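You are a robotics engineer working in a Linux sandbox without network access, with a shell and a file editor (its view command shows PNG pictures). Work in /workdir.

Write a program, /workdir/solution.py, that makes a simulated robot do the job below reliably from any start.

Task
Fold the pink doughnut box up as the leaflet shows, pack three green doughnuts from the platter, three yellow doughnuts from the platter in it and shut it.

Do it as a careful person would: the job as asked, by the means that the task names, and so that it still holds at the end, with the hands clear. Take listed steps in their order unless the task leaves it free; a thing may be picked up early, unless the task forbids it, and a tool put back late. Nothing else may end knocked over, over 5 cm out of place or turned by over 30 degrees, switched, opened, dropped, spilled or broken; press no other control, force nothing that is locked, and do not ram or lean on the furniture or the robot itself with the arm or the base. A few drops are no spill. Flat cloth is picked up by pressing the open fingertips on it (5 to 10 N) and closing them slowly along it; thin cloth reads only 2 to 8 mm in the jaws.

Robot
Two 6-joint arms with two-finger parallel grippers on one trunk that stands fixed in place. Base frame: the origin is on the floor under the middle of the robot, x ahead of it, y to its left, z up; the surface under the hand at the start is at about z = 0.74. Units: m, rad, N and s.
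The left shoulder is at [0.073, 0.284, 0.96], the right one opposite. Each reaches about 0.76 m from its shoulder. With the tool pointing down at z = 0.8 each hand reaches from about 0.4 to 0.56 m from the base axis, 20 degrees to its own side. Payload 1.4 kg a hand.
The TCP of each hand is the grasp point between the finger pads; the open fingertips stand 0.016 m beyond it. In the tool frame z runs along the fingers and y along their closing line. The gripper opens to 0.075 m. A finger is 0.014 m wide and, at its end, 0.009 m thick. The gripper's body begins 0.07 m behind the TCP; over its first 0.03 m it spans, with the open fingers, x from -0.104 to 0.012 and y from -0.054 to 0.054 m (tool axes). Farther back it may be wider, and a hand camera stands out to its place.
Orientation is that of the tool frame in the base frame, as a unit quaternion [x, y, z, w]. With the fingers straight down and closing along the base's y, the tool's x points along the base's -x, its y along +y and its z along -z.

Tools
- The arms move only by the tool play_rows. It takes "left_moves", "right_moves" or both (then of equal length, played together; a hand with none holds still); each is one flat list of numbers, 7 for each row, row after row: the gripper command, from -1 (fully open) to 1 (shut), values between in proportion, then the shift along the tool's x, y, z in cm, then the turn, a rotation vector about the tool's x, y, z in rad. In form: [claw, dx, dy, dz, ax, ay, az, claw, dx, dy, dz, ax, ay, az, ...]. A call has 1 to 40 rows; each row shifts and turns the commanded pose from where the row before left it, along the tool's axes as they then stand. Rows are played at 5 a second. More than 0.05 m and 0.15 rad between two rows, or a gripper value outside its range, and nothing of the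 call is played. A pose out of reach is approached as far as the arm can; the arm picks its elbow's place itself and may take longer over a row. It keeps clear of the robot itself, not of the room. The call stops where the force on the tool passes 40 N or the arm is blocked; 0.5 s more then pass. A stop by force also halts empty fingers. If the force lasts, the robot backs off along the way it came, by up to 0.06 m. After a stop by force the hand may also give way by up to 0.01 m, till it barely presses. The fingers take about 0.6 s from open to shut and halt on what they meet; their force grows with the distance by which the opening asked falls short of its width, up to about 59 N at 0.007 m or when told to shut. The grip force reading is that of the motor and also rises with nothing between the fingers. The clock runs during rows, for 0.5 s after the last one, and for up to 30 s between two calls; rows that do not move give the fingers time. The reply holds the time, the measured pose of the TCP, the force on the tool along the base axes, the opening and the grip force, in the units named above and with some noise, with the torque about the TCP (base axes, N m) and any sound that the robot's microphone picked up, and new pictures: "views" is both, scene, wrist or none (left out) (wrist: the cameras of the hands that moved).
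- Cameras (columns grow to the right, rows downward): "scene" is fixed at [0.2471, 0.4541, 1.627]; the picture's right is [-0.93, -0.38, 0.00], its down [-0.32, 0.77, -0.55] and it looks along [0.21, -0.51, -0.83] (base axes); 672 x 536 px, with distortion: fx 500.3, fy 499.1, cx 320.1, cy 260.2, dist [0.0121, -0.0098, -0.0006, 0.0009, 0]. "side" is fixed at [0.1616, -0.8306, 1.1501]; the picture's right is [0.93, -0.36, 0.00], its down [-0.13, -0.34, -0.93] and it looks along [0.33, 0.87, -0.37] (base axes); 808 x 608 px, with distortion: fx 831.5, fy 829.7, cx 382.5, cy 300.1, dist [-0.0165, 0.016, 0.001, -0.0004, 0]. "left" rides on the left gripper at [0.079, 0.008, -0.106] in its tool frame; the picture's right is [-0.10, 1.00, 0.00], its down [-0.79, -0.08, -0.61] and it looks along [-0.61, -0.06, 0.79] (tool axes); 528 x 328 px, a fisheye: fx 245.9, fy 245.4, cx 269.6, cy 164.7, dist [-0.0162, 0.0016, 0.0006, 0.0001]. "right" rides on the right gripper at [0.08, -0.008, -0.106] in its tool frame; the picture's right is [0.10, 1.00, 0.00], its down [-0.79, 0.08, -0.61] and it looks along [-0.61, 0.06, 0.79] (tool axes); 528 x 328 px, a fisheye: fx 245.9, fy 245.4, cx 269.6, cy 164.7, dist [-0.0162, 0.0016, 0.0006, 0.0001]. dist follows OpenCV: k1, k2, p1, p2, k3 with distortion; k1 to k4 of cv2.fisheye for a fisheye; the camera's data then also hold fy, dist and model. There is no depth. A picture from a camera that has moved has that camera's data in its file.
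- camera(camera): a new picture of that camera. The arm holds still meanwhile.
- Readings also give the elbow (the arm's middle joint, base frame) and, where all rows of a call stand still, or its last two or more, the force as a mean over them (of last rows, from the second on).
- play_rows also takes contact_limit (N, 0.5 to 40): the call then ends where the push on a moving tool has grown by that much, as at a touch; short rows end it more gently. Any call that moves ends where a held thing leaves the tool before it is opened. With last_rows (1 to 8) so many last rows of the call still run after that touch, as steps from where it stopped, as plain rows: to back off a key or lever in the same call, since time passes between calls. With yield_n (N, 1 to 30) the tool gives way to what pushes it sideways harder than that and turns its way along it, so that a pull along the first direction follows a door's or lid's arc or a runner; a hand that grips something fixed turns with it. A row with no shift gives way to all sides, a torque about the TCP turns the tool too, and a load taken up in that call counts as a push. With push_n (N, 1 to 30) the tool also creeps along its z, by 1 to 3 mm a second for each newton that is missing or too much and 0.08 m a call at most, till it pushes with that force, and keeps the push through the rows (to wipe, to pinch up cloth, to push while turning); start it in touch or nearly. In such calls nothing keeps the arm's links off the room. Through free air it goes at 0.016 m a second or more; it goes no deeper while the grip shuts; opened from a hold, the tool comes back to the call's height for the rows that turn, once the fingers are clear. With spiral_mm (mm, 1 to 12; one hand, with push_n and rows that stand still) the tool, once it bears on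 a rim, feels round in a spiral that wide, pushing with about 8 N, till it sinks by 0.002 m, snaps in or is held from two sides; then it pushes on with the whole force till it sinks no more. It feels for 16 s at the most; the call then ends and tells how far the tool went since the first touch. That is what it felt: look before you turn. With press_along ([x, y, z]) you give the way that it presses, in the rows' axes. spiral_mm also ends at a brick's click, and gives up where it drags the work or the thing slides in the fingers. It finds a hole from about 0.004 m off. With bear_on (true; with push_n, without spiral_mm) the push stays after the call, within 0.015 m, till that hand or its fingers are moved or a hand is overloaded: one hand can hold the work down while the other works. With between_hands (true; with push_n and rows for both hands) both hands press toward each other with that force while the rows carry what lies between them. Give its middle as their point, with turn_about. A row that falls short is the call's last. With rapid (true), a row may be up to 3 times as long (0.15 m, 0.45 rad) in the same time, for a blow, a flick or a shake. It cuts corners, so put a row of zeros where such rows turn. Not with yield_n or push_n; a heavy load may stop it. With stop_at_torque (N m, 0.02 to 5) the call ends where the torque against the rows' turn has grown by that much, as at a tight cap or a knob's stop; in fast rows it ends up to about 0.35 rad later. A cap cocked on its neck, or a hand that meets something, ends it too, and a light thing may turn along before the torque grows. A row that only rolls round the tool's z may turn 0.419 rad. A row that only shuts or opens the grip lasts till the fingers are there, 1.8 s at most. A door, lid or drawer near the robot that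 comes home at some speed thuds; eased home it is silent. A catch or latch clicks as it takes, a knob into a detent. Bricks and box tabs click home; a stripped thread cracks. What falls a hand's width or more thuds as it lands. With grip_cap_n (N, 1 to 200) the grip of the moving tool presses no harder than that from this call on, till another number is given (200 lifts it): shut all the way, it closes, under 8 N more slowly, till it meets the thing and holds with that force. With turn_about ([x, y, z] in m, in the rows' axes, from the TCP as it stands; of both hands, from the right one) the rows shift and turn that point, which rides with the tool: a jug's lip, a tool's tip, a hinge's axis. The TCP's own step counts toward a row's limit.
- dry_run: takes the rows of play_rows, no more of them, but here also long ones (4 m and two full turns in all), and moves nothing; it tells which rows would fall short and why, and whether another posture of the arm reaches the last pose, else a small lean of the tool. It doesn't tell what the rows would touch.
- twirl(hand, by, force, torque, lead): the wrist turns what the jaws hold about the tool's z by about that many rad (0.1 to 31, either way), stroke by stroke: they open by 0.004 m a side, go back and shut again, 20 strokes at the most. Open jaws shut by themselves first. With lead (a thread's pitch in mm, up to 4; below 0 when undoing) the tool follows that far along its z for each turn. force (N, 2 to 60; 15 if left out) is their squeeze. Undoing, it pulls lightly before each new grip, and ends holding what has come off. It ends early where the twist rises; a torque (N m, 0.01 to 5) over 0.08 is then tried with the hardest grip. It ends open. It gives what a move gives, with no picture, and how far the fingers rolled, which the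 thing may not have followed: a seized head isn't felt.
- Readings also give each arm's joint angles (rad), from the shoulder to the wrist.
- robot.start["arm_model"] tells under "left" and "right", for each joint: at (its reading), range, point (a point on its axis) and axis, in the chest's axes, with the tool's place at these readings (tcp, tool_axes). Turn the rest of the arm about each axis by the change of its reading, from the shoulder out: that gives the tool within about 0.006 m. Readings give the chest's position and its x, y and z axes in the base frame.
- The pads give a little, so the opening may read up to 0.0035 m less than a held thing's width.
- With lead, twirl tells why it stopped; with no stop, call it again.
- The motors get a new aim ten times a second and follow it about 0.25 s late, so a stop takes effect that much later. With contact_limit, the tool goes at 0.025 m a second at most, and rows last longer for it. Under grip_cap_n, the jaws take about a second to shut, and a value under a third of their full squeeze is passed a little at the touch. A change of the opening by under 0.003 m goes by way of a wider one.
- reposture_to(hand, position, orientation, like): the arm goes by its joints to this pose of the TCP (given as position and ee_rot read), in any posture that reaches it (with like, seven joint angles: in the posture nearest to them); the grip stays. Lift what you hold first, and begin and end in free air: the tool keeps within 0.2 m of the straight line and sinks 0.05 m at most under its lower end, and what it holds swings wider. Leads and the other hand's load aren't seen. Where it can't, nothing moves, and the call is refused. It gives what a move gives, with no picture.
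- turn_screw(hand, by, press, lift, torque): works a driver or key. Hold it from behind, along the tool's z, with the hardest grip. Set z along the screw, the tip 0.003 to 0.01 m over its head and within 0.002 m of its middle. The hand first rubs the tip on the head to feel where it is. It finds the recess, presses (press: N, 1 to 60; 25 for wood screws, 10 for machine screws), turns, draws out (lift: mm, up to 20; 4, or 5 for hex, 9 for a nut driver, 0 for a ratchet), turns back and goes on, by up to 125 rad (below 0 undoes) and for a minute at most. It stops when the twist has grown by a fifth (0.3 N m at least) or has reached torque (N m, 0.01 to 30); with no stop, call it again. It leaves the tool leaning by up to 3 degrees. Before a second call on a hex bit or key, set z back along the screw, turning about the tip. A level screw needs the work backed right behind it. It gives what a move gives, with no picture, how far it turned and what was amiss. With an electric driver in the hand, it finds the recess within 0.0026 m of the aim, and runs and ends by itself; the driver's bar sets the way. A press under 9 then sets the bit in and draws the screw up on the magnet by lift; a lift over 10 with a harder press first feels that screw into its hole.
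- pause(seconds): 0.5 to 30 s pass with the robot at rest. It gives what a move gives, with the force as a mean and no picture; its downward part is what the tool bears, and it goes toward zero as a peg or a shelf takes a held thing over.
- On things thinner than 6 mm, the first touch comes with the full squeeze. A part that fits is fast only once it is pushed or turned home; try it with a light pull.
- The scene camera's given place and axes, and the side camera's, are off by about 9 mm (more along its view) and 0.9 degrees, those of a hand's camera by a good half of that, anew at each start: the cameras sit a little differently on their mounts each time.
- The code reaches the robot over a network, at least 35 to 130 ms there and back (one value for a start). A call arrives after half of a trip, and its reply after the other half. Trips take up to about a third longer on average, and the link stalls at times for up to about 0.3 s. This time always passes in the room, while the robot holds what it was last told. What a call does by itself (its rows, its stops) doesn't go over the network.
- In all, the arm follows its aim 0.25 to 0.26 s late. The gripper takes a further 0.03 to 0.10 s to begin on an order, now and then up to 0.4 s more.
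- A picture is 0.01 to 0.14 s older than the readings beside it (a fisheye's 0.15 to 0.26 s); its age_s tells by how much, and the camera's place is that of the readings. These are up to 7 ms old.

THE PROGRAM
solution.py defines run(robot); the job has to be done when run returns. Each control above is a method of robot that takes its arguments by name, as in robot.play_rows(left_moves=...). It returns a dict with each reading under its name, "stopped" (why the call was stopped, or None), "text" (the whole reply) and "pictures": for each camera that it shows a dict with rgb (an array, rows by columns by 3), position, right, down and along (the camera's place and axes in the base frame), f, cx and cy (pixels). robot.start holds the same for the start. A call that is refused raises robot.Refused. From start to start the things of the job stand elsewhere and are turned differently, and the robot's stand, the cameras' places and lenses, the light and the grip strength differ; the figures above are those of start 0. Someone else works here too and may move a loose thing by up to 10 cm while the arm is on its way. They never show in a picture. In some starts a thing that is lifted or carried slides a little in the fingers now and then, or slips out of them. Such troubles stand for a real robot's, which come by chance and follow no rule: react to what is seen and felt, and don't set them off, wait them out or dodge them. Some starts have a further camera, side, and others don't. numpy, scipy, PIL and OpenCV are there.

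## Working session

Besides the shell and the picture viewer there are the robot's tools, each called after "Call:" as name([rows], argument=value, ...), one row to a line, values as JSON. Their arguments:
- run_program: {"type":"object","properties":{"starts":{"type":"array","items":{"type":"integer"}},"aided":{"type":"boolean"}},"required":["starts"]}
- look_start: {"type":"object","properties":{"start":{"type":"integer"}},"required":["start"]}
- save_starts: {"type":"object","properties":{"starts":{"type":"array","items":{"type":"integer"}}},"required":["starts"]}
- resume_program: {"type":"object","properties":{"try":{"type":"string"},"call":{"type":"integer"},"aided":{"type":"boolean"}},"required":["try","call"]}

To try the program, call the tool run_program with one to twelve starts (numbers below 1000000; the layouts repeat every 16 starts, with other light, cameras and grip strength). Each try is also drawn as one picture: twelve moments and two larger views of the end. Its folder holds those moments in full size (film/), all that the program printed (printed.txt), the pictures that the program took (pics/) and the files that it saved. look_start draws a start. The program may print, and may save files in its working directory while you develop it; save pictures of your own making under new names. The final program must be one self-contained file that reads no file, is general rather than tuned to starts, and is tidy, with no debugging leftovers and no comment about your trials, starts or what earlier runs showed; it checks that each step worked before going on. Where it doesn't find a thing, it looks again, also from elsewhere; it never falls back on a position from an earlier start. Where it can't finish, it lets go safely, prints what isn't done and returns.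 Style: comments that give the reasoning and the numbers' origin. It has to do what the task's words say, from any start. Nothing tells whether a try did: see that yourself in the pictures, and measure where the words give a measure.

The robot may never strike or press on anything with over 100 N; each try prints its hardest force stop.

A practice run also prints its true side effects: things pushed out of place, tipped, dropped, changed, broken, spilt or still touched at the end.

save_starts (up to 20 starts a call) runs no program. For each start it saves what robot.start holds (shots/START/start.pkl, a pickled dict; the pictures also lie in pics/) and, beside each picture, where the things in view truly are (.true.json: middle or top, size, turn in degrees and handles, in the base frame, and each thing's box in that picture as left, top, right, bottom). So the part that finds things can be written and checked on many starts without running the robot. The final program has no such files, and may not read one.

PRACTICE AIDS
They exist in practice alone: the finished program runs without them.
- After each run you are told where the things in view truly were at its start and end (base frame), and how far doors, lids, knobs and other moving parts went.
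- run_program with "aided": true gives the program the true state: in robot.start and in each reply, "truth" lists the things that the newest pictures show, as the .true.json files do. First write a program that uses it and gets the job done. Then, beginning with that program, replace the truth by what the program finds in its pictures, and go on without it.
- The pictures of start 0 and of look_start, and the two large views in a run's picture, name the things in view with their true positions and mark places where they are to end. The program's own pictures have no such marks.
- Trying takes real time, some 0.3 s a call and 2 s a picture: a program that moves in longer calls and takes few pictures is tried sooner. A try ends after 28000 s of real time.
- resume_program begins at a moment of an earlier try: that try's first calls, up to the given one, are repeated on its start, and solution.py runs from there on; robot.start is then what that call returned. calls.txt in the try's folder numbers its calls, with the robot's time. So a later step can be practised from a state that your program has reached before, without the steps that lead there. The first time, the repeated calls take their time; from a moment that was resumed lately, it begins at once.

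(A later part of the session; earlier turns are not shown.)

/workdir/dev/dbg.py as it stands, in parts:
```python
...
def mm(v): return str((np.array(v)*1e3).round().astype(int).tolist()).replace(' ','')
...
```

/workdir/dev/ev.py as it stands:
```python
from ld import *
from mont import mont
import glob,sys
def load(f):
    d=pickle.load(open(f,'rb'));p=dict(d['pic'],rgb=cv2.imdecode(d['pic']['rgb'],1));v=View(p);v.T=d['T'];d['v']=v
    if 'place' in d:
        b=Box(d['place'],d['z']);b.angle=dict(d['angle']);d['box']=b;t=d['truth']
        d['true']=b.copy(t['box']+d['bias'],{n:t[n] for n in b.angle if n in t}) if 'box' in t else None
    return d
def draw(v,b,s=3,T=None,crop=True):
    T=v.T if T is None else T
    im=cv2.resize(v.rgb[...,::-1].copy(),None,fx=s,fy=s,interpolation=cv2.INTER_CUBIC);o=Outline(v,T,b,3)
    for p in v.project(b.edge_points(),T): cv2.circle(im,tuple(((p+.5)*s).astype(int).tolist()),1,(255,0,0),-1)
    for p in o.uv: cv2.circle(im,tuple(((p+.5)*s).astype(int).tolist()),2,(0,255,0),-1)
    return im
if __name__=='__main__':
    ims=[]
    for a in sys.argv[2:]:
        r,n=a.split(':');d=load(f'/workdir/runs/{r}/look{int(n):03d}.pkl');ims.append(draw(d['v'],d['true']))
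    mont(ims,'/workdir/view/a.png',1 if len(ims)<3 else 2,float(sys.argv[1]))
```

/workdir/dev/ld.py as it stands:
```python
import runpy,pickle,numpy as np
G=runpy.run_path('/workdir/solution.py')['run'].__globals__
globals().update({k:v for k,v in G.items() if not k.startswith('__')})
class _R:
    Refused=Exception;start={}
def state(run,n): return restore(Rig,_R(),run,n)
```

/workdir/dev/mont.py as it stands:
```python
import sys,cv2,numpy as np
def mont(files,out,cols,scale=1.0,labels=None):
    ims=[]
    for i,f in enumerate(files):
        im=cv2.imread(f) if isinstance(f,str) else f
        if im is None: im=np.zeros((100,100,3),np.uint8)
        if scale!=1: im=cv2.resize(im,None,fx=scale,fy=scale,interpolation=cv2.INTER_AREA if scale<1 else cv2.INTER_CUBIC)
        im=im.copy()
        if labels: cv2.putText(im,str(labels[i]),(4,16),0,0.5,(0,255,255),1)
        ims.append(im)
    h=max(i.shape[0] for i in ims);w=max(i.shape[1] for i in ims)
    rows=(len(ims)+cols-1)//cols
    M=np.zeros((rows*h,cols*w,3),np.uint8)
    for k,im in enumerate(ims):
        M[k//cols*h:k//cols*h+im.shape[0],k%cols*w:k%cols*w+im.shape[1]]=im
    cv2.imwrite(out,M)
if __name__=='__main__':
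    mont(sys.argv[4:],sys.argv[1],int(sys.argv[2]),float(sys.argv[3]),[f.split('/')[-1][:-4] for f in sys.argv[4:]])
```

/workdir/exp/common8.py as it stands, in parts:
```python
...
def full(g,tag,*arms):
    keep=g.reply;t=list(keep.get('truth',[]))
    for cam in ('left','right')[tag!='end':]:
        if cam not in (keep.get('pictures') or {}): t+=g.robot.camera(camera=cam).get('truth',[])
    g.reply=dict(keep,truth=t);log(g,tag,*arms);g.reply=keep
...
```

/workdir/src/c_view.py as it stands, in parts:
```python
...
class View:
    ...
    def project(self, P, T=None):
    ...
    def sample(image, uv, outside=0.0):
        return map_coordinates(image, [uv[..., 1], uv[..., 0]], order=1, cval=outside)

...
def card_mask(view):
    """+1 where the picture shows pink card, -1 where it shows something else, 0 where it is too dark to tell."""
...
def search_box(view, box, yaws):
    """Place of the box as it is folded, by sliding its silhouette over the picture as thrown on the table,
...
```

Call:
run_program(starts=[110,98,103,105,101,108], aided=true)

```text
start 110: the program ran to its end; ended at 389 s after 115 calls; force stops 0; side effects: none; picture: runs/078_start110/film.png
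truly, at the start (base frame, m): pink doughnut box middle [0.449, 0.243, 0.741], turned -5.0 degrees; green doughnut middle [0.445, -0.131, 0.755], turned -69.0 degrees; pink doughnut box inside top [0.449, 0.245, 0.743], turned -5.0 degrees; green doughnut middle [0.385, -0.039, 0.755], turned 78.0 degrees; green doughnut middle [0.537, -0.07, 0.755], turned 2.0 degrees; yellow doughnut middle [0.522, -0.147, 0.755], turned 73.0 degrees; yellow doughnut middle [0.369, -0.115, 0.755], turned 149.0 degrees; yellow doughnut middle [0.461, -0.055, 0.755], turned -140.0 degrees; pink doughnut box left side middle [0.316, 0.255, 0.741], turned to 0.0 degrees (shut 90.0, open 0.0); pink doughnut box left front ear middle [0.307, 0.148, 0.741], turned to -0.0 degrees (shut 90.0, open 0.0); platter middle [0.453, -0.093, 0.746], turned -102.0 degrees; pink doughnut box front wall middle [0.44, 0.138, 0.741], turned to -0.0 degrees (shut 90.0, open 0.0); pink doughnut box wall top middle [0.437, 0.11, 0.741], turned to -0.0 degrees (shut 90.0, open 0.0); pink doughnut box inner wall middle [0.435, 0.083, 0.741], turned to -0.0 degrees (shut 90.0, open 0.0); pink doughnut box left back ear middle [0.326, 0.361, 0.741], turned to 0.0 degrees (shut 90.0, open 0.0); pink doughnut box back wall middle [0.459, 0.349, 0.741], turned to -0.0 degrees (shut 90.0, open 0.0)
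truly, at the end (base frame, m): pink doughnut box middle [0.372, 0.206, 0.742], turned 1.0 degrees; green doughnut middle [0.445, -0.131, 0.755], turned -69.0 degrees; pink doughnut box inside top [0.372, 0.207, 0.743], turned 1.0 degrees; green doughnut middle [0.385, -0.039, 0.755], turned 78.0 degrees; green doughnut middle [0.537, -0.07, 0.755], turned 2.0 degrees; yellow doughnut middle [0.522, -0.147, 0.755], turned 73.0 degrees; yellow doughnut middle [0.369, -0.115, 0.755], turned 149.0 degrees; yellow doughnut middle [0.461, -0.055, 0.755], turned -140.0 degrees; pink doughnut box right side middle [0.481, 0.208, 0.766], turned to 90.2 degrees (shut 90.0, open 0.0); pink doughnut box right front ear middle [0.453, 0.129, 0.766], turned to 89.6 degrees (shut 90.0, open 0.0); pink doughnut box right back ear middle [0.487, 0.313, 0.766], turned to -18.6 degrees (shut 90.0, open 0.0); pink doughnut box wall top middle [0.373, 0.127, 0.791], turned to 80.8 degrees (shut 90.0, open 0.0); pink doughnut box inner wall middle [0.373, 0.131, 0.768], turned to 98.2 degrees (shut 90.0, open 0.0); pink doughnut box front wall middle [0.374, 0.124, 0.766], turned to 89.5 degrees (shut 90.0, open 0.0); pink doughnut box back wall middle [0.369, 0.312, 0.742], turned to -0.0 degrees (shut 90.0, open 0.0); box leaflet middle [0.752, 0.181, 0.873], turned -79.0 degrees
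truly, parts that move: pink doughnut box left side turns from 90 (shut) to 0 (open) degrees: 0 at the start, 0 to 149.2 on the way, 89.6 at the end; pink doughnut box left front ear turns from 90 (shut) to 0 (open) degrees: -0 at the start, -32.5 to 144.4 on the way, 89.6 at the end; pink doughnut box front wall turns from 90 (shut) to 0 (open) degrees: -0 at the start, -0 to 90.7 on the way, 89.5 at the end; pink doughnut box wall top turns from 90 (shut) to 0 (open) degrees: -0 at the start, -0 to 98.1 on the way, 80.8 at the end; pink doughnut box inner wall turns from 90 (shut) to 0 (open) degrees: -0 at the start, -0 to 103.9 on the way, 98.2 at the end; pink doughnut box left back ear turns from 90 (shut) to 0 (open) degrees: 0 at the start, -33 to 0.1 on the way, -15.4 at the end; pink doughnut box back wall turns from 90 (shut) to 0 (open) degrees: -0 at the start, -1.6 to 1.6 on the way, -0 at the end; pink doughnut box left lid wing turns from 90 (shut) to 0 (open) degrees: 0 at the start, 0 to 0.1 on the way, 0.1 at the end
FAILED 5 Failed('the box could not be moved to where it is worked on')

start 98: the program ran to its end; ended at 394 s after 109 calls; force stops 0; side effects: none; picture: runs/078_start98/film.png
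truly, at the start (base frame, m): pink doughnut box middle [0.403, 0.178, 0.741], turned -12.0 degrees; green doughnut middle [0.382, -0.198, 0.755], turned -28.0 degrees; pink doughnut box inside top [0.403, 0.18, 0.743], turned -12.0 degrees; green doughnut middle [0.276, -0.167, 0.755], turned 119.0 degrees; green doughnut middle [0.413, -0.092, 0.755], turned 43.0 degrees; yellow doughnut middle [0.45, -0.16, 0.755], turned 114.0 degrees; yellow doughnut middle [0.314, -0.236, 0.755], turned -170.0 degrees; yellow doughnut middle [0.344, -0.13, 0.755], turned -99.0 degrees; pink doughnut box left front ear middle [0.25, 0.1, 0.741], turned to -0.0 degrees (shut 90.0, open 0.0); pink doughnut box wall top middle [0.376, 0.047, 0.741], turned to -0.0 degrees (shut 90.0, open 0.0); pink doughnut box inner wall middle [0.37, 0.02, 0.741], turned to -0.0 degrees (shut 90.0, open 0.0); pink doughnut box front wall middle [0.381, 0.074, 0.741], turned to -0.0 degrees (shut 90.0, open 0.0); pink doughnut box left side middle [0.272, 0.205, 0.741], turned to 0.0 degrees (shut 90.0, open 0.0); platter middle [0.363, -0.164, 0.746], turned -61.0 degrees; pink doughnut box right front ear middle [0.512, 0.046, 0.741], turned to -0.0 degrees (shut 90.0, open 0.0); pink doughnut box left back ear middle [0.294, 0.309, 0.741], turned to 0.0 degrees (shut 90.0, open 0.0)
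truly, at the end (base frame, m): pink doughnut box middle [0.374, 0.174, 0.741], turned -3.0 degrees; green doughnut middle [0.382, -0.198, 0.755], turned -28.0 degrees; pink doughnut box inside top [0.374, 0.176, 0.743], turned -3.0 degrees; green doughnut middle [0.276, -0.167, 0.755], turned 119.0 degrees; green doughnut middle [0.413, -0.092, 0.755], turned 43.0 degrees; yellow doughnut middle [0.45, -0.16, 0.755], turned 114.0 degrees; yellow doughnut middle [0.314, -0.236, 0.755], turned -170.0 degrees; yellow doughnut middle [0.344, -0.13, 0.755], turned -99.0 degrees; pink doughnut box inner wall middle [0.37, 0.084, 0.799], turned to 43.2 degrees (shut 90.0, open 0.0); pink doughnut box left front ear middle [0.289, 0.097, 0.767], turned to 85.6 degrees (shut 90.0, open 0.0); pink doughnut box wall top middle [0.369, 0.062, 0.783], turned to 54.3 degrees (shut 90.0, open 0.0); pink doughnut box front wall middle [0.369, 0.077, 0.761], turned to 50.6 degrees (shut 90.0, open 0.0); pink doughnut box left side middle [0.264, 0.179, 0.766], turned to 88.0 degrees (shut 90.0, open 0.0); pink doughnut box right front ear middle [0.45, 0.09, 0.767], turned to 86.2 degrees (shut 90.0, open 0.0); pink doughnut box right side middle [0.483, 0.169, 0.766], turned to 88.7 degrees (shut 90.0, open 0.0); pink doughnut box left back ear middle [0.261, 0.284, 0.766], turned to -15.2 degrees (shut 90.0, open 0.0)
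truly, parts that move: pink doughnut box left front ear turns from 90 (shut) to 0 (open) degrees: -0 at the start, -32.2 to 143 on the way, 85.6 at the end; pink doughnut box wall top turns from 90 (shut) to 0 (open) degrees: -0 at the start, -0 to 97.9 on the way, 54.3 at the end; pink doughnut box inner wall turns from 90 (shut) to 0 (open) degrees: -0 at the start, -0 to 81.6 on the way, 43.2 at the end; pink doughnut box front wall turns from 90 (shut) to 0 (open) degrees: -0 at the start, -0 to 91 on the way, 50.6 at the end; pink doughnut box left side turns from 90 (shut) to 0 (open) degrees: 0 at the start, 0 to 149.1 on the way, 88 at the end; pink doughnut box right front ear turns from 90 (shut) to 0 (open) degrees: -0 at the start, -39.7 to 139.9 on the way, 86.2 at the end; pink doughnut box left back ear turns from 90 (shut) to 0 (open) degrees: 0 at the start, -32.7 to 0.1 on the way, -15.2 at the end; pink doughnut box left lid wing turns from 90 (shut) to 0 (open) degrees: 0 at the start, 0 to 0.2 on the way, 0.2 at the end
FAILED 4 Failed("the front wall's tabs have not clicked home")

start 103: the program ran to its end; ended at 223 s after 74 calls; force stops 1, the hardest at 40 N; side effects: none; picture: runs/078_start103/film.png
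truly, at the start (base frame, m): pink doughnut box middle [0.395, 0.204, 0.741], turned 2.0 degrees; green doughnut middle [0.479, -0.09, 0.755], turned 1.0 degrees; pink doughnut box inside top [0.395, 0.206, 0.743], turned 2.0 degrees; green doughnut middle [0.385, -0.148, 0.755], turned -70.0 degrees; green doughnut middle [0.327, -0.054, 0.755], turned 77.0 degrees; yellow doughnut middle [0.309, -0.13, 0.755], turned 148.0 degrees; yellow doughnut middle [0.461, -0.166, 0.755], turned 72.0 degrees; yellow doughnut middle [0.403, -0.072, 0.755], turned -141.0 degrees; platter middle [0.394, -0.11, 0.746], turned -103.0 degrees; pink doughnut box left side middle [0.262, 0.2, 0.741], turned to 0.0 degrees (shut 90.0, open 0.0); pink doughnut box left front ear middle [0.265, 0.093, 0.741], turned to -0.0 degrees (shut 90.0, open 0.0); pink doughnut box front wall middle [0.398, 0.098, 0.741], turned to -0.0 degrees (shut 90.0, open 0.0); pink doughnut box wall top middle [0.399, 0.07, 0.741], turned to -0.0 degrees (shut 90.0, open 0.0); pink doughnut box left back ear middle [0.259, 0.306, 0.741], turned to 0.0 degrees (shut 90.0, open 0.0); pink doughnut box inner wall middle [0.4, 0.042, 0.741], turned to -0.0 degrees (shut 90.0, open 0.0); pink doughnut box back wall middle [0.393, 0.31, 0.741], turned to -0.0 degrees (shut 90.0, open 0.0)
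truly, at the end (base frame, m): pink doughnut box middle [0.396, 0.255, 0.741], turned -5.0 degrees; green doughnut middle [0.479, -0.09, 0.755], turned 1.0 degrees; pink doughnut box inside top [0.396, 0.257, 0.743], turned -5.0 degrees; green doughnut middle [0.385, -0.148, 0.755], turned -70.0 degrees; green doughnut middle [0.327, -0.054, 0.755], turned 77.0 degrees; yellow doughnut middle [0.309, -0.13, 0.755], turned 148.0 degrees; yellow doughnut middle [0.461, -0.166, 0.755], turned 72.0 degrees; yellow doughnut middle [0.403, -0.072, 0.755], turned -141.0 degrees; pink doughnut box right side middle [0.528, 0.245, 0.749], turned to 17.4 degrees (shut 90.0, open 0.0); box leaflet middle [0.705, 0.188, 0.873], turned -85.0 degrees; pink doughnut box right front ear middle [0.52, 0.138, 0.749], turned to 0.2 degrees (shut 90.0, open 0.0); pink doughnut box right back ear middle [0.536, 0.35, 0.749], turned to 0.3 degrees (shut 90.0, open 0.0); purple t-shirt middle [0.375, -0.473, 0.77]; washing basket middle [0.37, -0.465, 0.762], turned -90.0 degrees; pink doughnut box front wall middle [0.388, 0.15, 0.742], turned to 0.0 degrees (shut 90.0, open 0.0); pink doughnut box back wall middle [0.405, 0.361, 0.741], turned to 0.0 degrees (shut 90.0, open 0.0)
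truly, parts that move: pink doughnut box left side turns from 90 (shut) to 0 (open) degrees: 0 at the start, 0 to 148.9 on the way, 87.7 at the end; pink doughnut box left front ear turns from 90 (shut) to 0 (open) degrees: -0 at the start, -31.3 to 0.1 on the way, -14.6 at the end; pink doughnut box front wall turns from 90 (shut) to 0 (open) degrees: -0 at the start, -0 to 0.3 on the way, 0 at the end; pink doughnut box wall top turns from 90 (shut) to 0 (open) degrees: -0 at the start, -0 to -0 on the way, -0 at the end; pink doughnut box left back ear turns from 90 (shut) to 0 (open) degrees: 0 at the start, -31.8 to 0.1 on the way, -14.9 at the end; pink doughnut box inner wall turns from 90 (shut) to 0 (open) degrees: -0 at the start, -0 to -0 on the way, -0 at the end; pink doughnut box back wall turns from 90 (shut) to 0 (open) degrees: -0 at the start, -0.4 to 0.1 on the way, 0 at the end; pink doughnut box left lid wing turns from 90 (shut) to 0 (open) degrees: 0 at the start, 0 to 0.2 on the way, 0.2 at the end
FAILED 1 Failed('the box could not be made out')

start 105: the program ran to its end; ended at 427 s after 128 calls; force stops 0; side effects: none; picture: runs/078_start105/film.png
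truly, at the start (base frame, m): pink doughnut box middle [0.399, 0.183, 0.741], turned 3.0 degrees; green doughnut middle [0.341, -0.255, 0.755], turned -73.0 degrees; pink doughnut box inside top [0.399, 0.184, 0.743], turned 3.0 degrees; green doughnut middle [0.288, -0.158, 0.755], turned 74.0 degrees; green doughnut middle [0.437, -0.201, 0.755], turned -2.0 degrees; yellow doughnut middle [0.266, -0.233, 0.755], turned 145.0 degrees; yellow doughnut middle [0.416, -0.276, 0.755], turned 69.0 degrees; yellow doughnut middle [0.363, -0.18, 0.755], turned -144.0 degrees; pink doughnut box left front ear middle [0.27, 0.069, 0.741], turned to -0.0 degrees (shut 90.0, open 0.0); pink doughnut box wall top middle [0.405, 0.049, 0.741], turned to -0.0 degrees (shut 90.0, open 0.0); pink doughnut box left side middle [0.265, 0.176, 0.741], turned to 0.0 degrees (shut 90.0, open 0.0); pink doughnut box inner wall middle [0.406, 0.021, 0.741], turned to -0.0 degrees (shut 90.0, open 0.0); pink doughnut box front wall middle [0.404, 0.076, 0.741], turned to -0.0 degrees (shut 90.0, open 0.0); platter middle [0.352, -0.217, 0.746], turned -106.0 degrees; pink doughnut box left back ear middle [0.26, 0.282, 0.741], turned to 0.0 degrees (shut 90.0, open 0.0); pink doughnut box right front ear middle [0.537, 0.081, 0.741], turned to -0.0 degrees (shut 90.0, open 0.0)
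truly, at the end (base frame, m): pink doughnut box middle [0.38, 0.189, 0.742], turned 1.0 degrees; green doughnut middle [0.341, -0.255, 0.755], turned -73.0 degrees; pink doughnut box inside top [0.38, 0.19, 0.743], turned 1.0 degrees; green doughnut middle [0.288, -0.158, 0.755], turned 74.0 degrees; green doughnut middle [0.437, -0.201, 0.755], turned -2.0 degrees; yellow doughnut middle [0.266, -0.233, 0.755], turned 145.0 degrees; yellow doughnut middle [0.416, -0.276, 0.755], turned 69.0 degrees; yellow doughnut middle [0.363, -0.18, 0.755], turned -144.0 degrees; pink doughnut box right side middle [0.489, 0.19, 0.766], turned to 90.0 degrees (shut 90.0, open 0.0); pink doughnut box right front ear middle [0.461, 0.111, 0.766], turned to 89.6 degrees (shut 90.0, open 0.0); pink doughnut box right back ear middle [0.498, 0.294, 0.766], turned to -21.1 degrees (shut 90.0, open 0.0); pink doughnut box wall top middle [0.381, 0.11, 0.791], turned to 81.0 degrees (shut 90.0, open 0.0); box leaflet middle [0.693, 0.169, 0.873], turned -89.0 degrees; pink doughnut box inner wall middle [0.381, 0.114, 0.768], turned to 98.1 degrees (shut 90.0, open 0.0); pink doughnut box front wall middle [0.381, 0.107, 0.766], turned to 89.5 degrees (shut 90.0, open 0.0); platter middle [0.352, -0.217, 0.746], turned -106.0 degrees
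truly, parts that move: pink doughnut box left front ear turns from 90 (shut) to 0 (open) degrees: -0 at the start, -29.7 to 143.4 on the way, 89.6 at the end; pink doughnut box wall top turns from 90 (shut) to 0 (open) degrees: -0 at the start, -0 to 97.8 on the way, 81 at the end; pink doughnut box left side turns from 90 (shut) to 0 (open) degrees: 0 at the start, 0 to 148.6 on the way, 90.3 at the end; pink doughnut box inner wall turns from 90 (shut) to 0 (open) degrees: -0 at the start, -0 to 108.2 on the way, 98.1 at the end; pink doughnut box front wall turns from 90 (shut) to 0 (open) degrees: -0 at the start, -0 to 90.8 on the way, 89.5 at the end; pink doughnut box left back ear turns from 90 (shut) to 0 (open) degrees: 0 at the start, -30.2 to 0.2 on the way, -13.7 at the end; pink doughnut box right front ear turns from 90 (shut) to 0 (open) degrees: -0 at the start, -43.4 to 138.1 on the way, 89.6 at the end; pink doughnut box left lid wing turns from 90 (shut) to 0 (open) degrees: 0 at the start, 0 to 0.5 on the way, 0.5 at the end
FAILED 5 Failed('the box could not be moved to where it is worked on')

start 101: the program ran to its end; ended at 391 s after 118 calls; force stops 1, the hardest at 40 N; side effects: none; picture: runs/078_start101/film.png
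truly, at the start (base frame, m): pink doughnut box middle [0.394, 0.25, 0.741], turned -16.0 degrees; green doughnut middle [0.322, -0.102, 0.755], turned -179.0 degrees; pink doughnut box inside top [0.394, 0.252, 0.743], turned -16.0 degrees; green doughnut middle [0.429, -0.077, 0.755], turned -32.0 degrees; green doughnut middle [0.347, -0.21, 0.755], turned -108.0 degrees; yellow doughnut middle [0.388, -0.143, 0.755], turned 110.0 degrees; yellow doughnut middle [0.281, -0.169, 0.755], turned -37.0 degrees; yellow doughnut middle [0.363, -0.036, 0.755], turned 39.0 degrees; platter middle [0.355, -0.123, 0.746], turned 148.0 degrees; pink doughnut box inner wall middle [0.349, 0.095, 0.741], turned to -0.0 degrees (shut 90.0, open 0.0); pink doughnut box left front ear middle [0.236, 0.184, 0.741], turned to -0.0 degrees (shut 90.0, open 0.0); pink doughnut box wall top middle [0.357, 0.122, 0.741], turned to -0.0 degrees (shut 90.0, open 0.0); pink doughnut box front wall middle [0.365, 0.148, 0.741], turned to -0.0 degrees (shut 90.0, open 0.0); pink doughnut box left side middle [0.266, 0.287, 0.741], turned to 0.0 degrees (shut 90.0, open 0.0); pink doughnut box right front ear middle [0.493, 0.11, 0.741], turned to -0.0 degrees (shut 90.0, open 0.0); pink doughnut box right side middle [0.522, 0.214, 0.741], turned to 0.0 degrees (shut 90.0, open 0.0)
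truly, at the end (base frame, m): pink doughnut box middle [0.379, 0.185, 0.742], turned -1.0 degrees; green doughnut middle [0.322, -0.102, 0.755], turned -179.0 degrees; pink doughnut box inside top [0.379, 0.187, 0.743], turned -1.0 degrees; green doughnut middle [0.429, -0.077, 0.755], turned -32.0 degrees; green doughnut middle [0.347, -0.21, 0.755], turned -108.0 degrees; yellow doughnut middle [0.388, -0.143, 0.755], turned 110.0 degrees; yellow doughnut middle [0.281, -0.169, 0.755], turned -37.0 degrees; yellow doughnut middle [0.365, -0.025, 0.755], turned 39.0 degrees; pink doughnut box right side middle [0.488, 0.184, 0.766], turned to 89.7 degrees (shut 90.0, open 0.0); pink doughnut box right front ear middle [0.457, 0.106, 0.766], turned to 89.6 degrees (shut 90.0, open 0.0); pink doughnut box right back ear middle [0.496, 0.288, 0.766], turned to -14.7 degrees (shut 90.0, open 0.0); box leaflet middle [0.686, 0.163, 0.873], turned -91.0 degrees; pink doughnut box wall top middle [0.377, 0.107, 0.791], turned to 79.8 degrees (shut 90.0, open 0.0); pink doughnut box inner wall middle [0.377, 0.111, 0.768], turned to 99.2 degrees (shut 90.0, open 0.0); pink doughnut box front wall middle [0.377, 0.103, 0.766], turned to 89.5 degrees (shut 90.0, open 0.0); pink doughnut box back wall middle [0.38, 0.291, 0.742], turned to -0.1 degrees (shut 90.0, open 0.0)
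truly, parts that move: pink doughnut box inner wall turns from 90 (shut) to 0 (open) degrees: -0 at the start, -0 to 110.8 on the way, 99.2 at the end; pink doughnut box left front ear turns from 90 (shut) to 0 (open) degrees: -0 at the start, -32.4 to 143.6 on the way, 89.6 at the end; pink doughnut box wall top turns from 90 (shut) to 0 (open) degrees: -0 at the start, -0 to 97.6 on the way, 79.8 at the end; pink doughnut box front wall turns from 90 (shut) to 0 (open) degrees: -0 at the start, -0 to 91 on the way, 89.5 at the end; pink doughnut box left side turns from 90 (shut) to 0 (open) degrees: 0 at the start, 0 to 149.2 on the way, 89.3 at the end; pink doughnut box right front ear turns from 90 (shut) to 0 (open) degrees: -0 at the start, -33.3 to 137.6 on the way, 89.6 at the end; pink doughnut box right side turns from 90 (shut) to 0 (open) degrees: 0 at the start, 0 to 149.6 on the way, 89.7 at the end; pink doughnut box left back ear turns from 90 (shut) to 0 (open) degrees: 0 at the start, -32.9 to 0.1 on the way, -15.1 at the end
FAILED 5 Failed('the box could not be moved to where it is worked on')

start 108: the program ran to its end; ended at 411 s after 123 calls; force stops 2, the hardest at 40 N; side effects: none; picture: runs/078_start108/film.png
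truly, at the start (base frame, m): pink doughnut box middle [0.399, 0.234, 0.741], turned -7.0 degrees; green doughnut middle [0.421, -0.053, 0.755], turned 114.0 degrees; pink doughnut box inside top [0.399, 0.236, 0.743], turned -7.0 degrees; green doughnut middle [0.448, -0.207, 0.755], turned -170.0 degrees; green doughnut middle [0.511, -0.116, 0.755], turned 43.0 degrees; yellow doughnut middle [0.525, -0.193, 0.755], turned -99.0 degrees; yellow doughnut middle [0.435, -0.13, 0.755], turned -28.0 degrees; yellow doughnut middle [0.498, -0.04, 0.755], turned -175.0 degrees; pink doughnut box left front ear middle [0.254, 0.143, 0.741], turned to -0.0 degrees (shut 90.0, open 0.0); pink doughnut box wall top middle [0.383, 0.101, 0.741], turned to -0.0 degrees (shut 90.0, open 0.0); pink doughnut box front wall middle [0.386, 0.129, 0.741], turned to -0.0 degrees (shut 90.0, open 0.0); pink doughnut box inner wall middle [0.38, 0.074, 0.741], turned to -0.0 degrees (shut 90.0, open 0.0); pink doughnut box left side middle [0.266, 0.25, 0.741], turned to 0.0 degrees (shut 90.0, open 0.0); purple t-shirt middle [0.375, -0.473, 0.77]; washing basket middle [0.37, -0.465, 0.762], turned -90.0 degrees; pink doughnut box right front ear middle [0.519, 0.112, 0.741], turned to -0.0 degrees (shut 90.0, open 0.0)
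truly, at the end (base frame, m): pink doughnut box middle [0.372, 0.197, 0.741], turned -1.0 degrees; green doughnut middle [0.421, -0.053, 0.755], turned 114.0 degrees; pink doughnut box inside top [0.372, 0.198, 0.743], turned -1.0 degrees; green doughnut middle [0.448, -0.207, 0.755], turned -170.0 degrees; green doughnut middle [0.511, -0.116, 0.755], turned 43.0 degrees; yellow doughnut middle [0.525, -0.193, 0.755], turned -99.0 degrees; yellow doughnut middle [0.435, -0.13, 0.755], turned -28.0 degrees; yellow doughnut middle [0.498, -0.04, 0.755], turned -175.0 degrees; pink doughnut box wall top middle [0.37, 0.118, 0.791], turned to 78.3 degrees (shut 90.0, open 0.0); pink doughnut box left front ear middle [0.29, 0.12, 0.766], turned to 89.6 degrees (shut 90.0, open 0.0); pink doughnut box front wall middle [0.37, 0.115, 0.766], turned to 89.5 degrees (shut 90.0, open 0.0); pink doughnut box inner wall middle [0.37, 0.122, 0.768], turned to 100.7 degrees (shut 90.0, open 0.0); pink doughnut box left side middle [0.262, 0.199, 0.766], turned to 89.5 degrees (shut 90.0, open 0.0); pink doughnut box right front ear middle [0.45, 0.116, 0.766], turned to 89.6 degrees (shut 90.0, open 0.0); pink doughnut box right side middle [0.481, 0.194, 0.766], turned to 90.0 degrees (shut 90.0, open 0.0); pink doughnut box left back ear middle [0.258, 0.304, 0.766], turned to -13.8 degrees (shut 90.0, open 0.0)
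truly, parts that move: pink doughnut box left front ear turns from 90 (shut) to 0 (open) degrees: -0 at the start, -29.6 to 143.1 on the way, 89.6 at the end; pink doughnut box wall top turns from 90 (shut) to 0 (open) degrees: -0 at the start, -0 to 97.9 on the way, 78.3 at the end; pink doughnut box front wall turns from 90 (shut) to 0 (open) degrees: -0 at the start, -0 to 90.9 on the way, 89.5 at the end; pink doughnut box inner wall turns from 90 (shut) to 0 (open) degrees: -0 at the start, -0 to 107.7 on the way, 100.7 at the end; pink doughnut box left side turns from 90 (shut) to 0 (open) degrees: 0 at the start, 0 to 148.5 on the way, 89.5 at the end; pink doughnut box right front ear turns from 90 (shut) to 0 (open) degrees: -0 at the start, -41.4 to 135.4 on the way, 89.6 at the end; pink doughnut box left back ear turns from 90 (shut) to 0 (open) degrees: 0 at the start, -30.1 to 0.1 on the way, -13.8 at the end; pink doughnut box back wall turns from 90 (shut) to 0 (open) degrees: -0 at the start, -1.6 to 2.8 on the way, -0 at the end
FAILED 4 Failed("the front wall's tabs have not clicked home")
```

```bash
cd /workdir; for s in 110 108 98 105 101; do echo "== $s"; sed -n '/DONE 3/,$p' runs/078_start$s/log.txt | cut -c1-170 | grep -v -E "roll r\[.*w(59|60)"; done; echo; cut -c1-170 runs/078_start103/log.txt; grep -h -E "pinch|fold |TXT|no card" runs/078_start{110,108,98,105,101}/log.txt | cut -c1-100 | grep -v -E "right hand|heard"
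```

```text
== 110
DONE 3 lift_front call 68 t271 cpu44
    look 69 0.81 off[2,9,-5] fw34/28
    look 72 0.84 off[-4,8,6] fw32/25
  68 carry  at[366,191,-5] fs=89 fw=25
    80 roll r[-3,-84,12] e[-4,-21,-22] F[1,3,9] w50.5 box[3,-5,-13] iw=59 nfe=91 ffe=90
    81 roll r[-5,-73,8] e[-5,0,-6] F[-1,-2,6] w26.1 box[3,-9,-13] iw=68 wt=91
  TXT 82 stopped in row 9 (right hand): the held thing left the tool;  the meas
    82 roll r[-4,-83,12] e[0,0,0] F[0,0,0] w9.8 box[3,-10,-13] iw=104 wt=76 bw=2
  72 roll  at[368,187,2]
  TXT 88 heard: click, click
  85 seat  at[374,202,17] wt=78 iw=101 bw=-0
DONE 4 roll_front call 90 t334 cpu49
    no card w0.0
    no card w0.0
    no card w0.1
    no card w0.0
    no card w0.0
  90 carry  Failed at[374,198,8] wt=81 iw=98
FAILED 5 turning the back ears in Failed('the box could not be moved to where it is worked on') 
== 108
DONE 3 lift_front call 102 t350 cpu62
  102 carry  at[368,189,12] fs=83 fs=89 ffe=81 fw=22
    114 roll r[-1,-83,13] e[-2,-20,-22] F[1,3,9] w51.1 box[4,-1,12] iw=60
    115 roll r[-2,-69,8] e[-3,4,-5] F[-1,-2,5] w26.1 box[4,-5,-5] iw=65 wt=94
    116 roll r[-2,-77,15] e[-2,1,-10] F[-1,-1,-4] w10.1 box[4,-5,12] iw=108 wt=70 bw=3
  TXT 117 stopped in row 7 (right hand): the held thing left the tool;  the meas
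    117 roll r[-4,-83,7] e[0,0,0] F[0,0,0] w9.8 box[3,-8,-5] iw=102 wt=78 bw=0
  106 roll  at[361,191,11]
    look 122 0.22 off[-41,192,-731] OVERRIDE
  120 seat  Again at[370,212,10]
FAILED 4 rolling the front wall over the ears Failed("the front wall's tabs have not clicked home") 
== 98
DONE 3 lift_front call 89 t337 cpu49
  89 carry  at[369,190,-3] fs=84 fs=89 fw=21
    101 roll r[-1,-83,12] e[-1,-19,-22] F[1,3,8] w50.1 box[4,-2,9] iw=57
  TXT 102 stopped in row 8 (right hand): the held thing left the tool;  the meas
    102 roll r[-2,-76,7] e[0,0,0] F[0,0,0] w25.9 box[3,-8,-8] iw=82 fw=88 wt=79
  TXT 103 stopped in row 2 (right hand): the held thing left the tool;  the meas
    103 roll r[-3,-76,7] e[0,0,0] F[0,0,0] w27.7 box[2,-9,-8] iw=77 wt=82
  93 roll  at[364,192,-4]
    look 108 0.20 off[6,-4,3]
    look 109 0.57 off[-1,-19,2] OVERRIDE
  106 seat  Again at[371,185,-12] iw=43 wt=54 fw=51 nfe=86 ffe=86 ns=88
FAILED 4 rolling the front wall over the ears Failed("the front wall's tabs have not clicked home") 
== 105
DONE 3 lift_front call 80 t304 cpu46
  80 carry  at[368,190,3] fs=89 fw=22
    92 roll r[-10,-85,11] e[-11,-21,-23] F[1,4,8] w50.9 box[4,-5,-13] iw=62
    93 roll r[-11,-72,7] e[-11,1,-7] F[-1,-1,4] w26.8 box[4,-9,-13] iw=64 fw=90 wt=94
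    94 roll r[-10,-80,14] e[-10,-2,-11] F[0,-1,-4] w9.9 box[4,-8,-13] iw=108 wt=70 bw=2
  TXT 95 stopped in row 6 (right hand): the held thing left the tool;  the meas
    95 roll r[-11,-84,6] e[0,0,0] F[0,0,0] w12.3 box[4,-10,-13] iw=103 wt=76 bw=0
  84 roll  at[364,193,3]
  TXT 101 heard: click, click
  98 seat  at[368,191,13] wt=79 iw=100
DONE 4 roll_front call 103 t372 cpu53
    no card w0.0
    no card w0.3
    no card w0.0
    no card w0.1
    no card w0.0
  103 carry  Failed at[369,186,16] wt=81 iw=98
FAILED 5 turning the back ears in Failed('the box could not be moved to where it is worked on') 
== 101
DONE 3 lift_front call 66 t266 cpu41
  66 carry  at[367,189,-2] fs=84 fs=88 fw=24
    78 roll r[-2,-84,12] e[-2,-21,-22] F[1,3,9] w51.0 box[3,-2,-8] iw=62
    79 roll r[-2,-70,7] e[-3,3,-6] F[-1,-2,5] w25.8 box[3,-5,-8] iw=65 wt=94
    80 roll r[-2,-78,13] e[-2,0,-11] F[0,-1,-4] w10.5 box[3,-5,-8] iw=108 wt=70 bw=2
    81 roll r[-2,-77,8] e[-2,1,-2] F[-1,-2,20] w10.3 box[3,-5,-8] fw=90 bw=0
    82 roll r[-3,-79,21] e[-3,-1,-3] F[-1,-2,-2] w8.7 box[3,-5,-8] iw=111
  TXT 83 heard: click, click
    83 roll r[-3,-78,22] e[-3,1,12] F[-1,-3,24] w9.0 box[3,-5,-8] iw=100 wt=80
  TXT 84 stopped in row 1 (right hand):  40 N (the readings are
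    84 roll r[-3,-81,5] e[0,0,0] F[0,0,0] w26.1 box[3,-5,-8]
    85 roll r[-4,-82,6] e[0,-1,0] F[0,0,0] w41.0 box[3,-3,-8]
  70 roll  at[364,189,-4]
  88 seat  at[367,189,-4]
DONE 4 roll_front call 93 t339 cpu46
    no card w0.0
    no card w0.0
    no card w0.0
    no card w0.1
    no card w0.2
  93 carry  Failed at[367,185,-6]
FAILED 5 turning the back ears in Failed('the box could not be moved to where it is worked on') 

  room 0.198/0.2 0.560/0.59 misfits [0.4 0.7 0.8 0.7 0.8 0.7 0.9 0.4 0.8 0.4] z0.7407
    nuts 15 5 in true
    nuts 16 6 in true
DONE 0 prepare call 17 t61 cpu13
  TXT 21 left hand out of reach, approached as far as the arm can: row 4 (row 4: the arm would meet the 
    21 pinch l[-135,5,2] e[0,0,0] F[0,0,0] w71.2 box[0,2,-15]
  17 pinch ns>-1 at[386,228,81]
  TXT 29 left hand out of reach, approached as far as the arm can: row 4 (row 4: the arm would meet the 
    29 pinch l[-134,4,3] e[0,0,0] F[0,0,0] w71.8 box[-1,0,-6]
  24 pinch ns>-0 at[379,234,54]
  32 slide  at[388,234,63]
    look 43 0.94 dns=4
  36 pinch ns>16 at[389,234,74] ns=17
    no card w7.3
  44 fold ns>33 at[403,239,76] ns=33
  TXT 53 stopped in row 2 (left hand):  40 N (the readings are 
    53 fold l[-136,0,11] e[0,0,0] F[0,0,0] w36.1 box[-2,-1,-20]
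  50 fold ns>32 at[399,239,76]
  56 fold ns>90 at[390,280,-6] ns=88 nfe=-15 nbe=-15
    look 70 0.97 dfs=4
    look 71 0.73 off[16,-3,16] fs27/17 dfs=4 OVERRIDE
    look 72 0.98 fs12/17 dfs=4
    look 73 0.97 fs14/17 dfs=3
    look 74 0.96 dfs=3
  63 pinch fs>0 Failed at[391,279,-7] fs=17
FAILED 1 folding the sides up Failed('the box could not be made out') 
  16 pinch ns>17 at[455,235,-96] ns=18
    no card w8.1
  24 fold ns>31 at[463,237,-71] ns=32
  30 fold ns>89 at[401,279,-9] ns=88 nfe=-15 nbe=-16
  36 pinch fs>18 at[400,276,-14] fs=17
  44 fold fs>89 at[410,275,2] fs=89 fbe=-19 ffe=-18
    no card w0.0
    no card w0.0
    no card w0.1
    no card w0.0
    no card w0.0
  16 pinch ns>17 at[400,244,-80] ns=18
  TXT 27 stopped in row 2 (left hand):  40 N (the readings are 
    27 fold l[-134,-2,4] e[0,0,0] F[0,0,0] w43.2 box[-3,0,10] ns=20
  24 fold ns>18 at[399,245,-74]
    no card w7.6
  30 fold ns>33 at[411,245,-59] ns=34
  TXT 40 stopped in row 2 (left hand):  40 N (the readings are 
    40 fold l[-135,0,12] e[0,0,0] F[0,0,0] w28.9 box[-4,-1,3] ns=40
  37 fold ns>33 at[409,244,-56] ns=34
  43 fold ns>89 at[395,279,-15] ns=88 nfe=-14 nbe=-14
  50 pinch fs>19 at[395,273,-13] fs=19
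  TXT 61 stopped in row 4 (left hand): the held thing left the tool;  the measu
    61 fold l[135,-1,5] e[0,0,0] F[0,0,0] w36.6 box[1,2,9] fs=25
  58 fold fs>15 at[394,275,-19] fs=20
    no card w7.6
  64 fold fs>22 at[370,276,-35] fs=26
  74 fold fs>89 at[403,282,3] fs=89 ffe=-20 fbe=-20
  16 pinch ns>13 at[392,190,-184] ns=13
  24 pinch ns>16 at[390,189,-188] ns=16
  32 fold ns>89 at[398,275,-19] ns=88 nbe=-15 nfe=-15
  38 pinch fs>2 at[399,270,-20]
  45 pinch fs>15 at[397,270,-23] fs=15
  53 pinch fs>17 at[384,273,-52] fs=17
  65 fold fs>89 at[403,281,-4] fs=89 ffe=-18 fbe=-19
  19 pinch ns>16 at[397,181,54] ns=16
  27 fold ns>89 at[394,285,12] ns=88 nfe=-14 nbe=-14
  33 pinch fs>18 at[395,283,9] fs=18
  TXT 44 stopped in row 4 (left hand): the held thing left the tool;  the measu
    44 fold l[137,-1,6] e[0,0,0] F[0,0,0] w37.2 box[0,0,-11] fs=24
  41 fold fs>15 at[395,282,2] fs=19
  47 pinch fs>20 at[385,285,-19] fs=21
  56 fold fs>90 at[404,284,2] fs=90 ffe=-21 fbe=-21
    no card w0.0
    no card w0.3
    no card w0.0
    no card w0.1
    no card w0.0
  16 pinch ns>16 at[388,249,-268] ns=18
  24 fold ns>90 at[386,277,-24] ns=88 nfe=-15 nbe=-15
  30 pinch fs>18 at[386,274,-28] fs=17
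  38 fold fs>87 at[402,281,6] fs=88 ffe=-15 fbe=-15
    no card w0.0
    no card w0.0
    no card w0.0
    no card w0.1
    no card w0.2
```

```bash
cd /workdir/dev; ls ../runs/078_start110/look* | tail -12 | tr '\n' ' '; sed -i 's/draw(d\[.v.\],d\[.true.\]))/draw(d["v"],d["true"] or d["box"],2))/' ev.py; python3 ev.py 0.9 078_start108:122 078_start110:87 078_start110:91 078_start110:95
```

```text
../runs/078_start110/look075.pkl ../runs/078_start110/look087.pkl ../runs/078_start110/look091.pkl ../runs/078_start110/look095.pkl ../runs/078_start110/look096.pkl ../runs/078_start110/look100.pkl ../runs/078_start110/look101.pkl ../runs/078_start110/look105.pkl ../runs/078_start110/look106.pkl ../runs/078_start110/look110.pkl ../runs/078_start110/look111.pkl ../runs/078_start110/look115.pkl 
```

View /workdir/view/a.png

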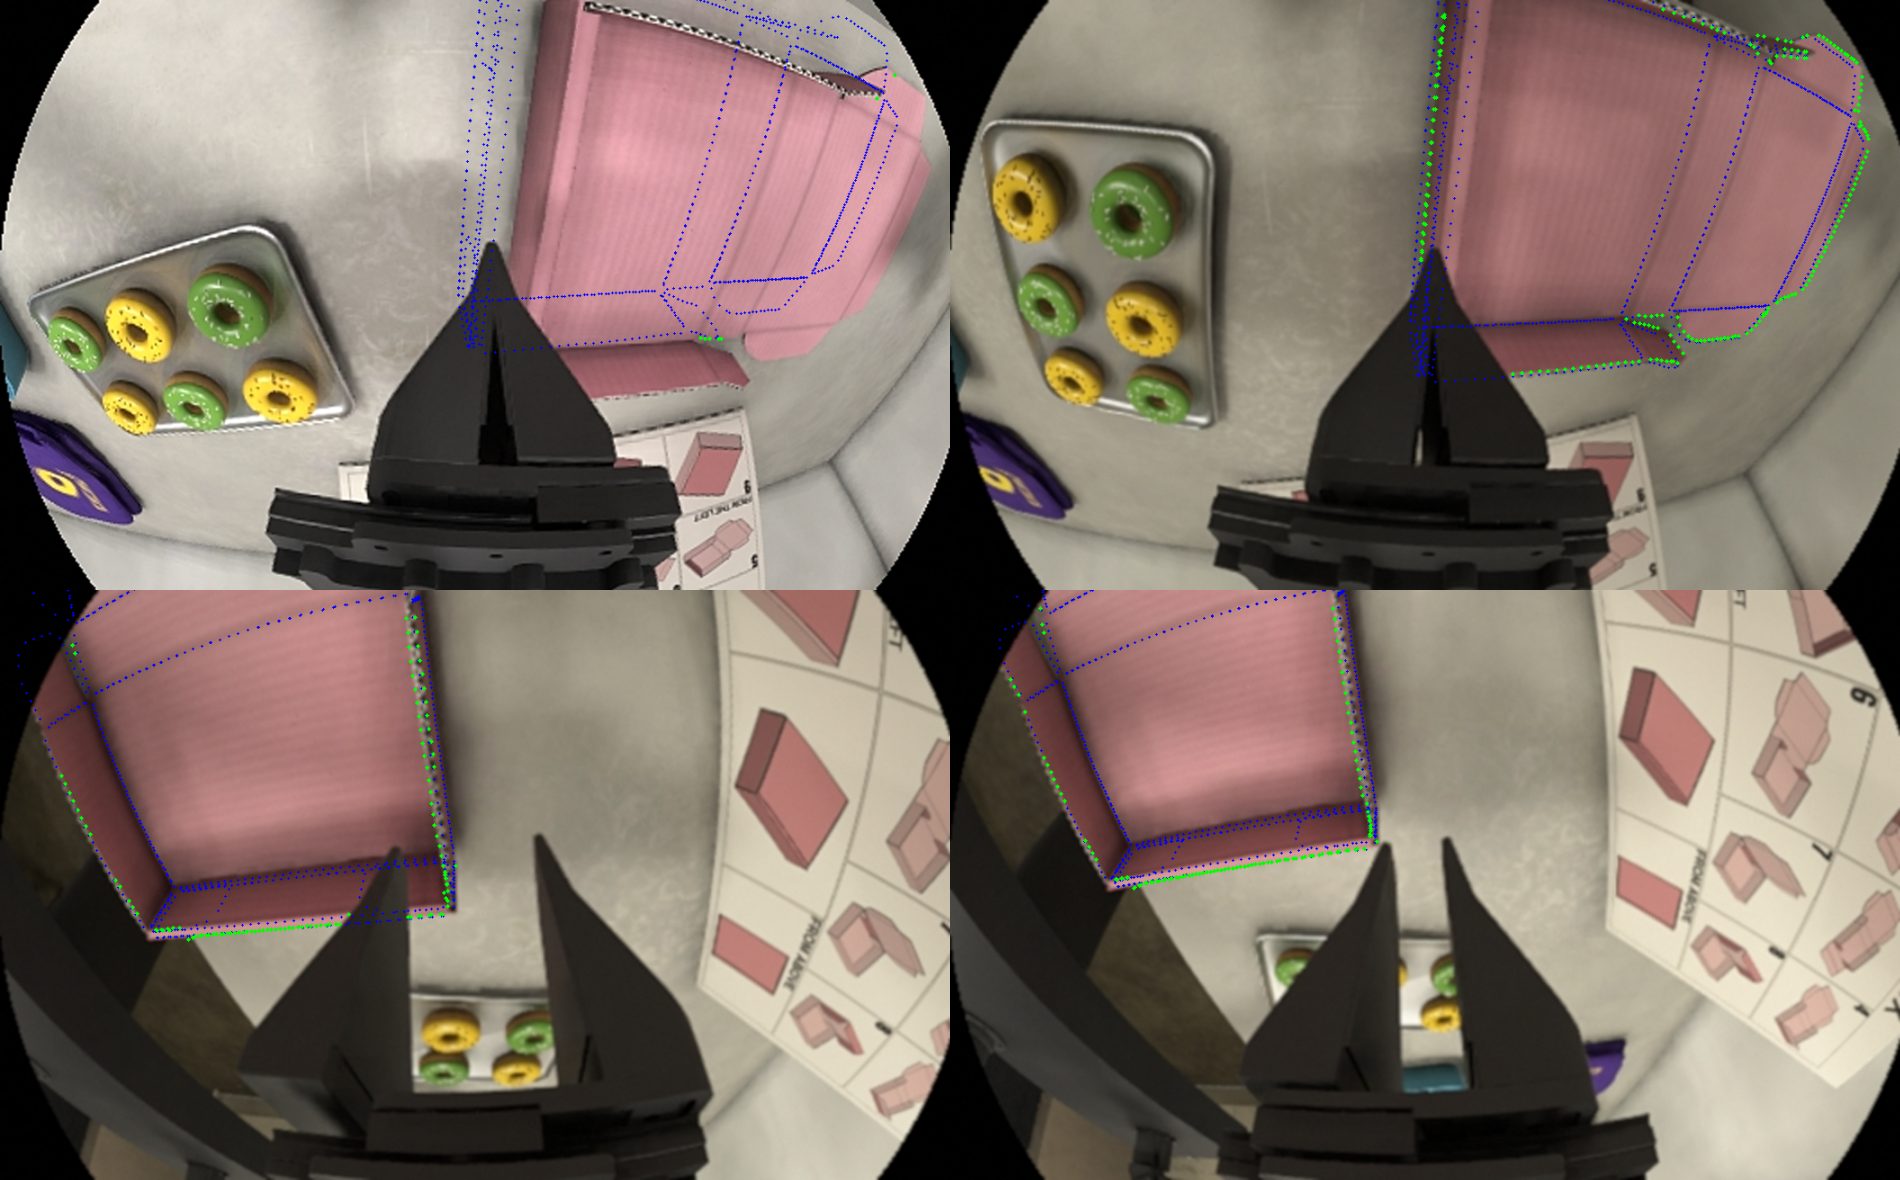

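```bash
cd /workdir; ls runs/078_start110/film; sed -n 88,100p runs/078_start110/calls.txt; cat > dev/d1.py <<'E'
from ev import *
d=load('/workdir/runs/078_start108/look122.pkl');v,b=d['v'],d['box']
pl,m=search_box(v,b,b.place[2]+np.radians(np.arange(-48,49,4)));print(mm(pl),m,mm(b.place))
pl,m=search_box(v,b,b.place[2]+np.radians(np.arange(-8,9,4)));print(mm(pl),m,mm(b.place))
cell=0.005;xs,ys=np.arange(0.9,0,-cell),np.arange(0.9,-0.3,-cell);ground=np.stack([*np.meshgrid(xs,ys,indexing="ij"),np.full((len(xs),len(ys)),b.z)],-1)
seen=v.sample(card_mask(v),v.project(ground));mont([np.dstack([(seen*127+127).astype(np.uint8)]*3)],'/workdir/view/a.png',1,3)
E
cd dev; python3 d1.py
```

```text
00_0s.png
01_23s.png
02_46s.png
03_73s.png
04_95s.png
05_126s.png
06_155s.png
07_192s.png
08_229s.png
09_293s.png
10_346s.png
11_389s.png
88 328.0 s play_rows
89 330.3 s play_rows
90 333.7 s play_rows
91 337.5 s play_rows
92 341.9 s play_rows
93 343.7 s play_rows
94 346.0 s play_rows
95 346.0 s camera
96 348.3 s play_rows
97 352.8 s play_rows
98 354.6 s play_rows
99 356.9 s play_rows
100 356.9 s camera
[310,440,-827] 0.4740215837955475 [361,191,11]
[460,355,-59] 0.4110058546066284 [361,191,11]
```

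View /workdir/view/a.png

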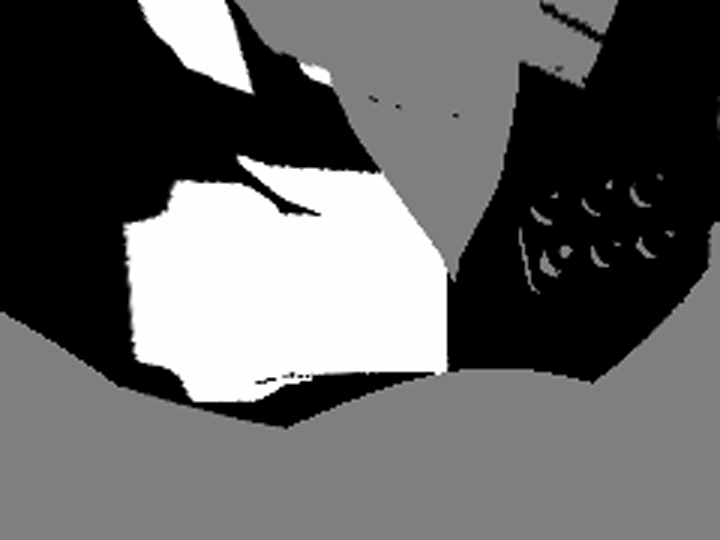

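```bash
cd /workdir; sed -n 116,124p runs/078_start108/calls.txt | tr '\n' ';'; ls runs/078_start108/pics | tail -8 | tr '\n' ' '; ls runs/078_start108/film | tail -2; cd dev; python3 - <<'E'
from ev import *
fs=[f'/workdir/runs/078_start108/look{n}.pkl' for n in(122,123)]
ims=[load(f)['v'].rgb[...,::-1] for f in fs]+sorted(glob.glob('/workdir/runs/078_start108/pics/*right.png'))[-3:-2]+[cv2.resize(cv2.imread('/workdir/runs/078_start110/film/10_346s.png'),(528,396))]
for f in fs: d=load(f);print(mm(d['T'][:3,3]),d['truth'].keys())
mont(ims,'/workdir/view/a.png',2,1.3)
E
```

```text
116 394.4 s play_rows;117 396.4 s play_rows;118 398.7 s play_rows;119 401.6 s play_rows;120 405.0 s play_rows;121 405.9 s reposture_to;122 407.5 s play_rows;123 411.2 s play_rows;152_right.json 152_right.png 153_right.json 153_right.png 158_right.json 158_right.png 159_right.json 159_right.png 10_365s.png
11_411s.png
[285,81,970] dict_keys(['box', 'nuts', 'wall top', 'front wall', 'inner wall', 'near front ear', 'far front ear', 'near side', 'far side', 'back wall'])
[272,30,976] dict_keys(['box', 'nuts', 'wall top', 'near front ear', 'front wall', 'inner wall', 'near side', 'far front ear', 'far side', 'near back ear'])
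```

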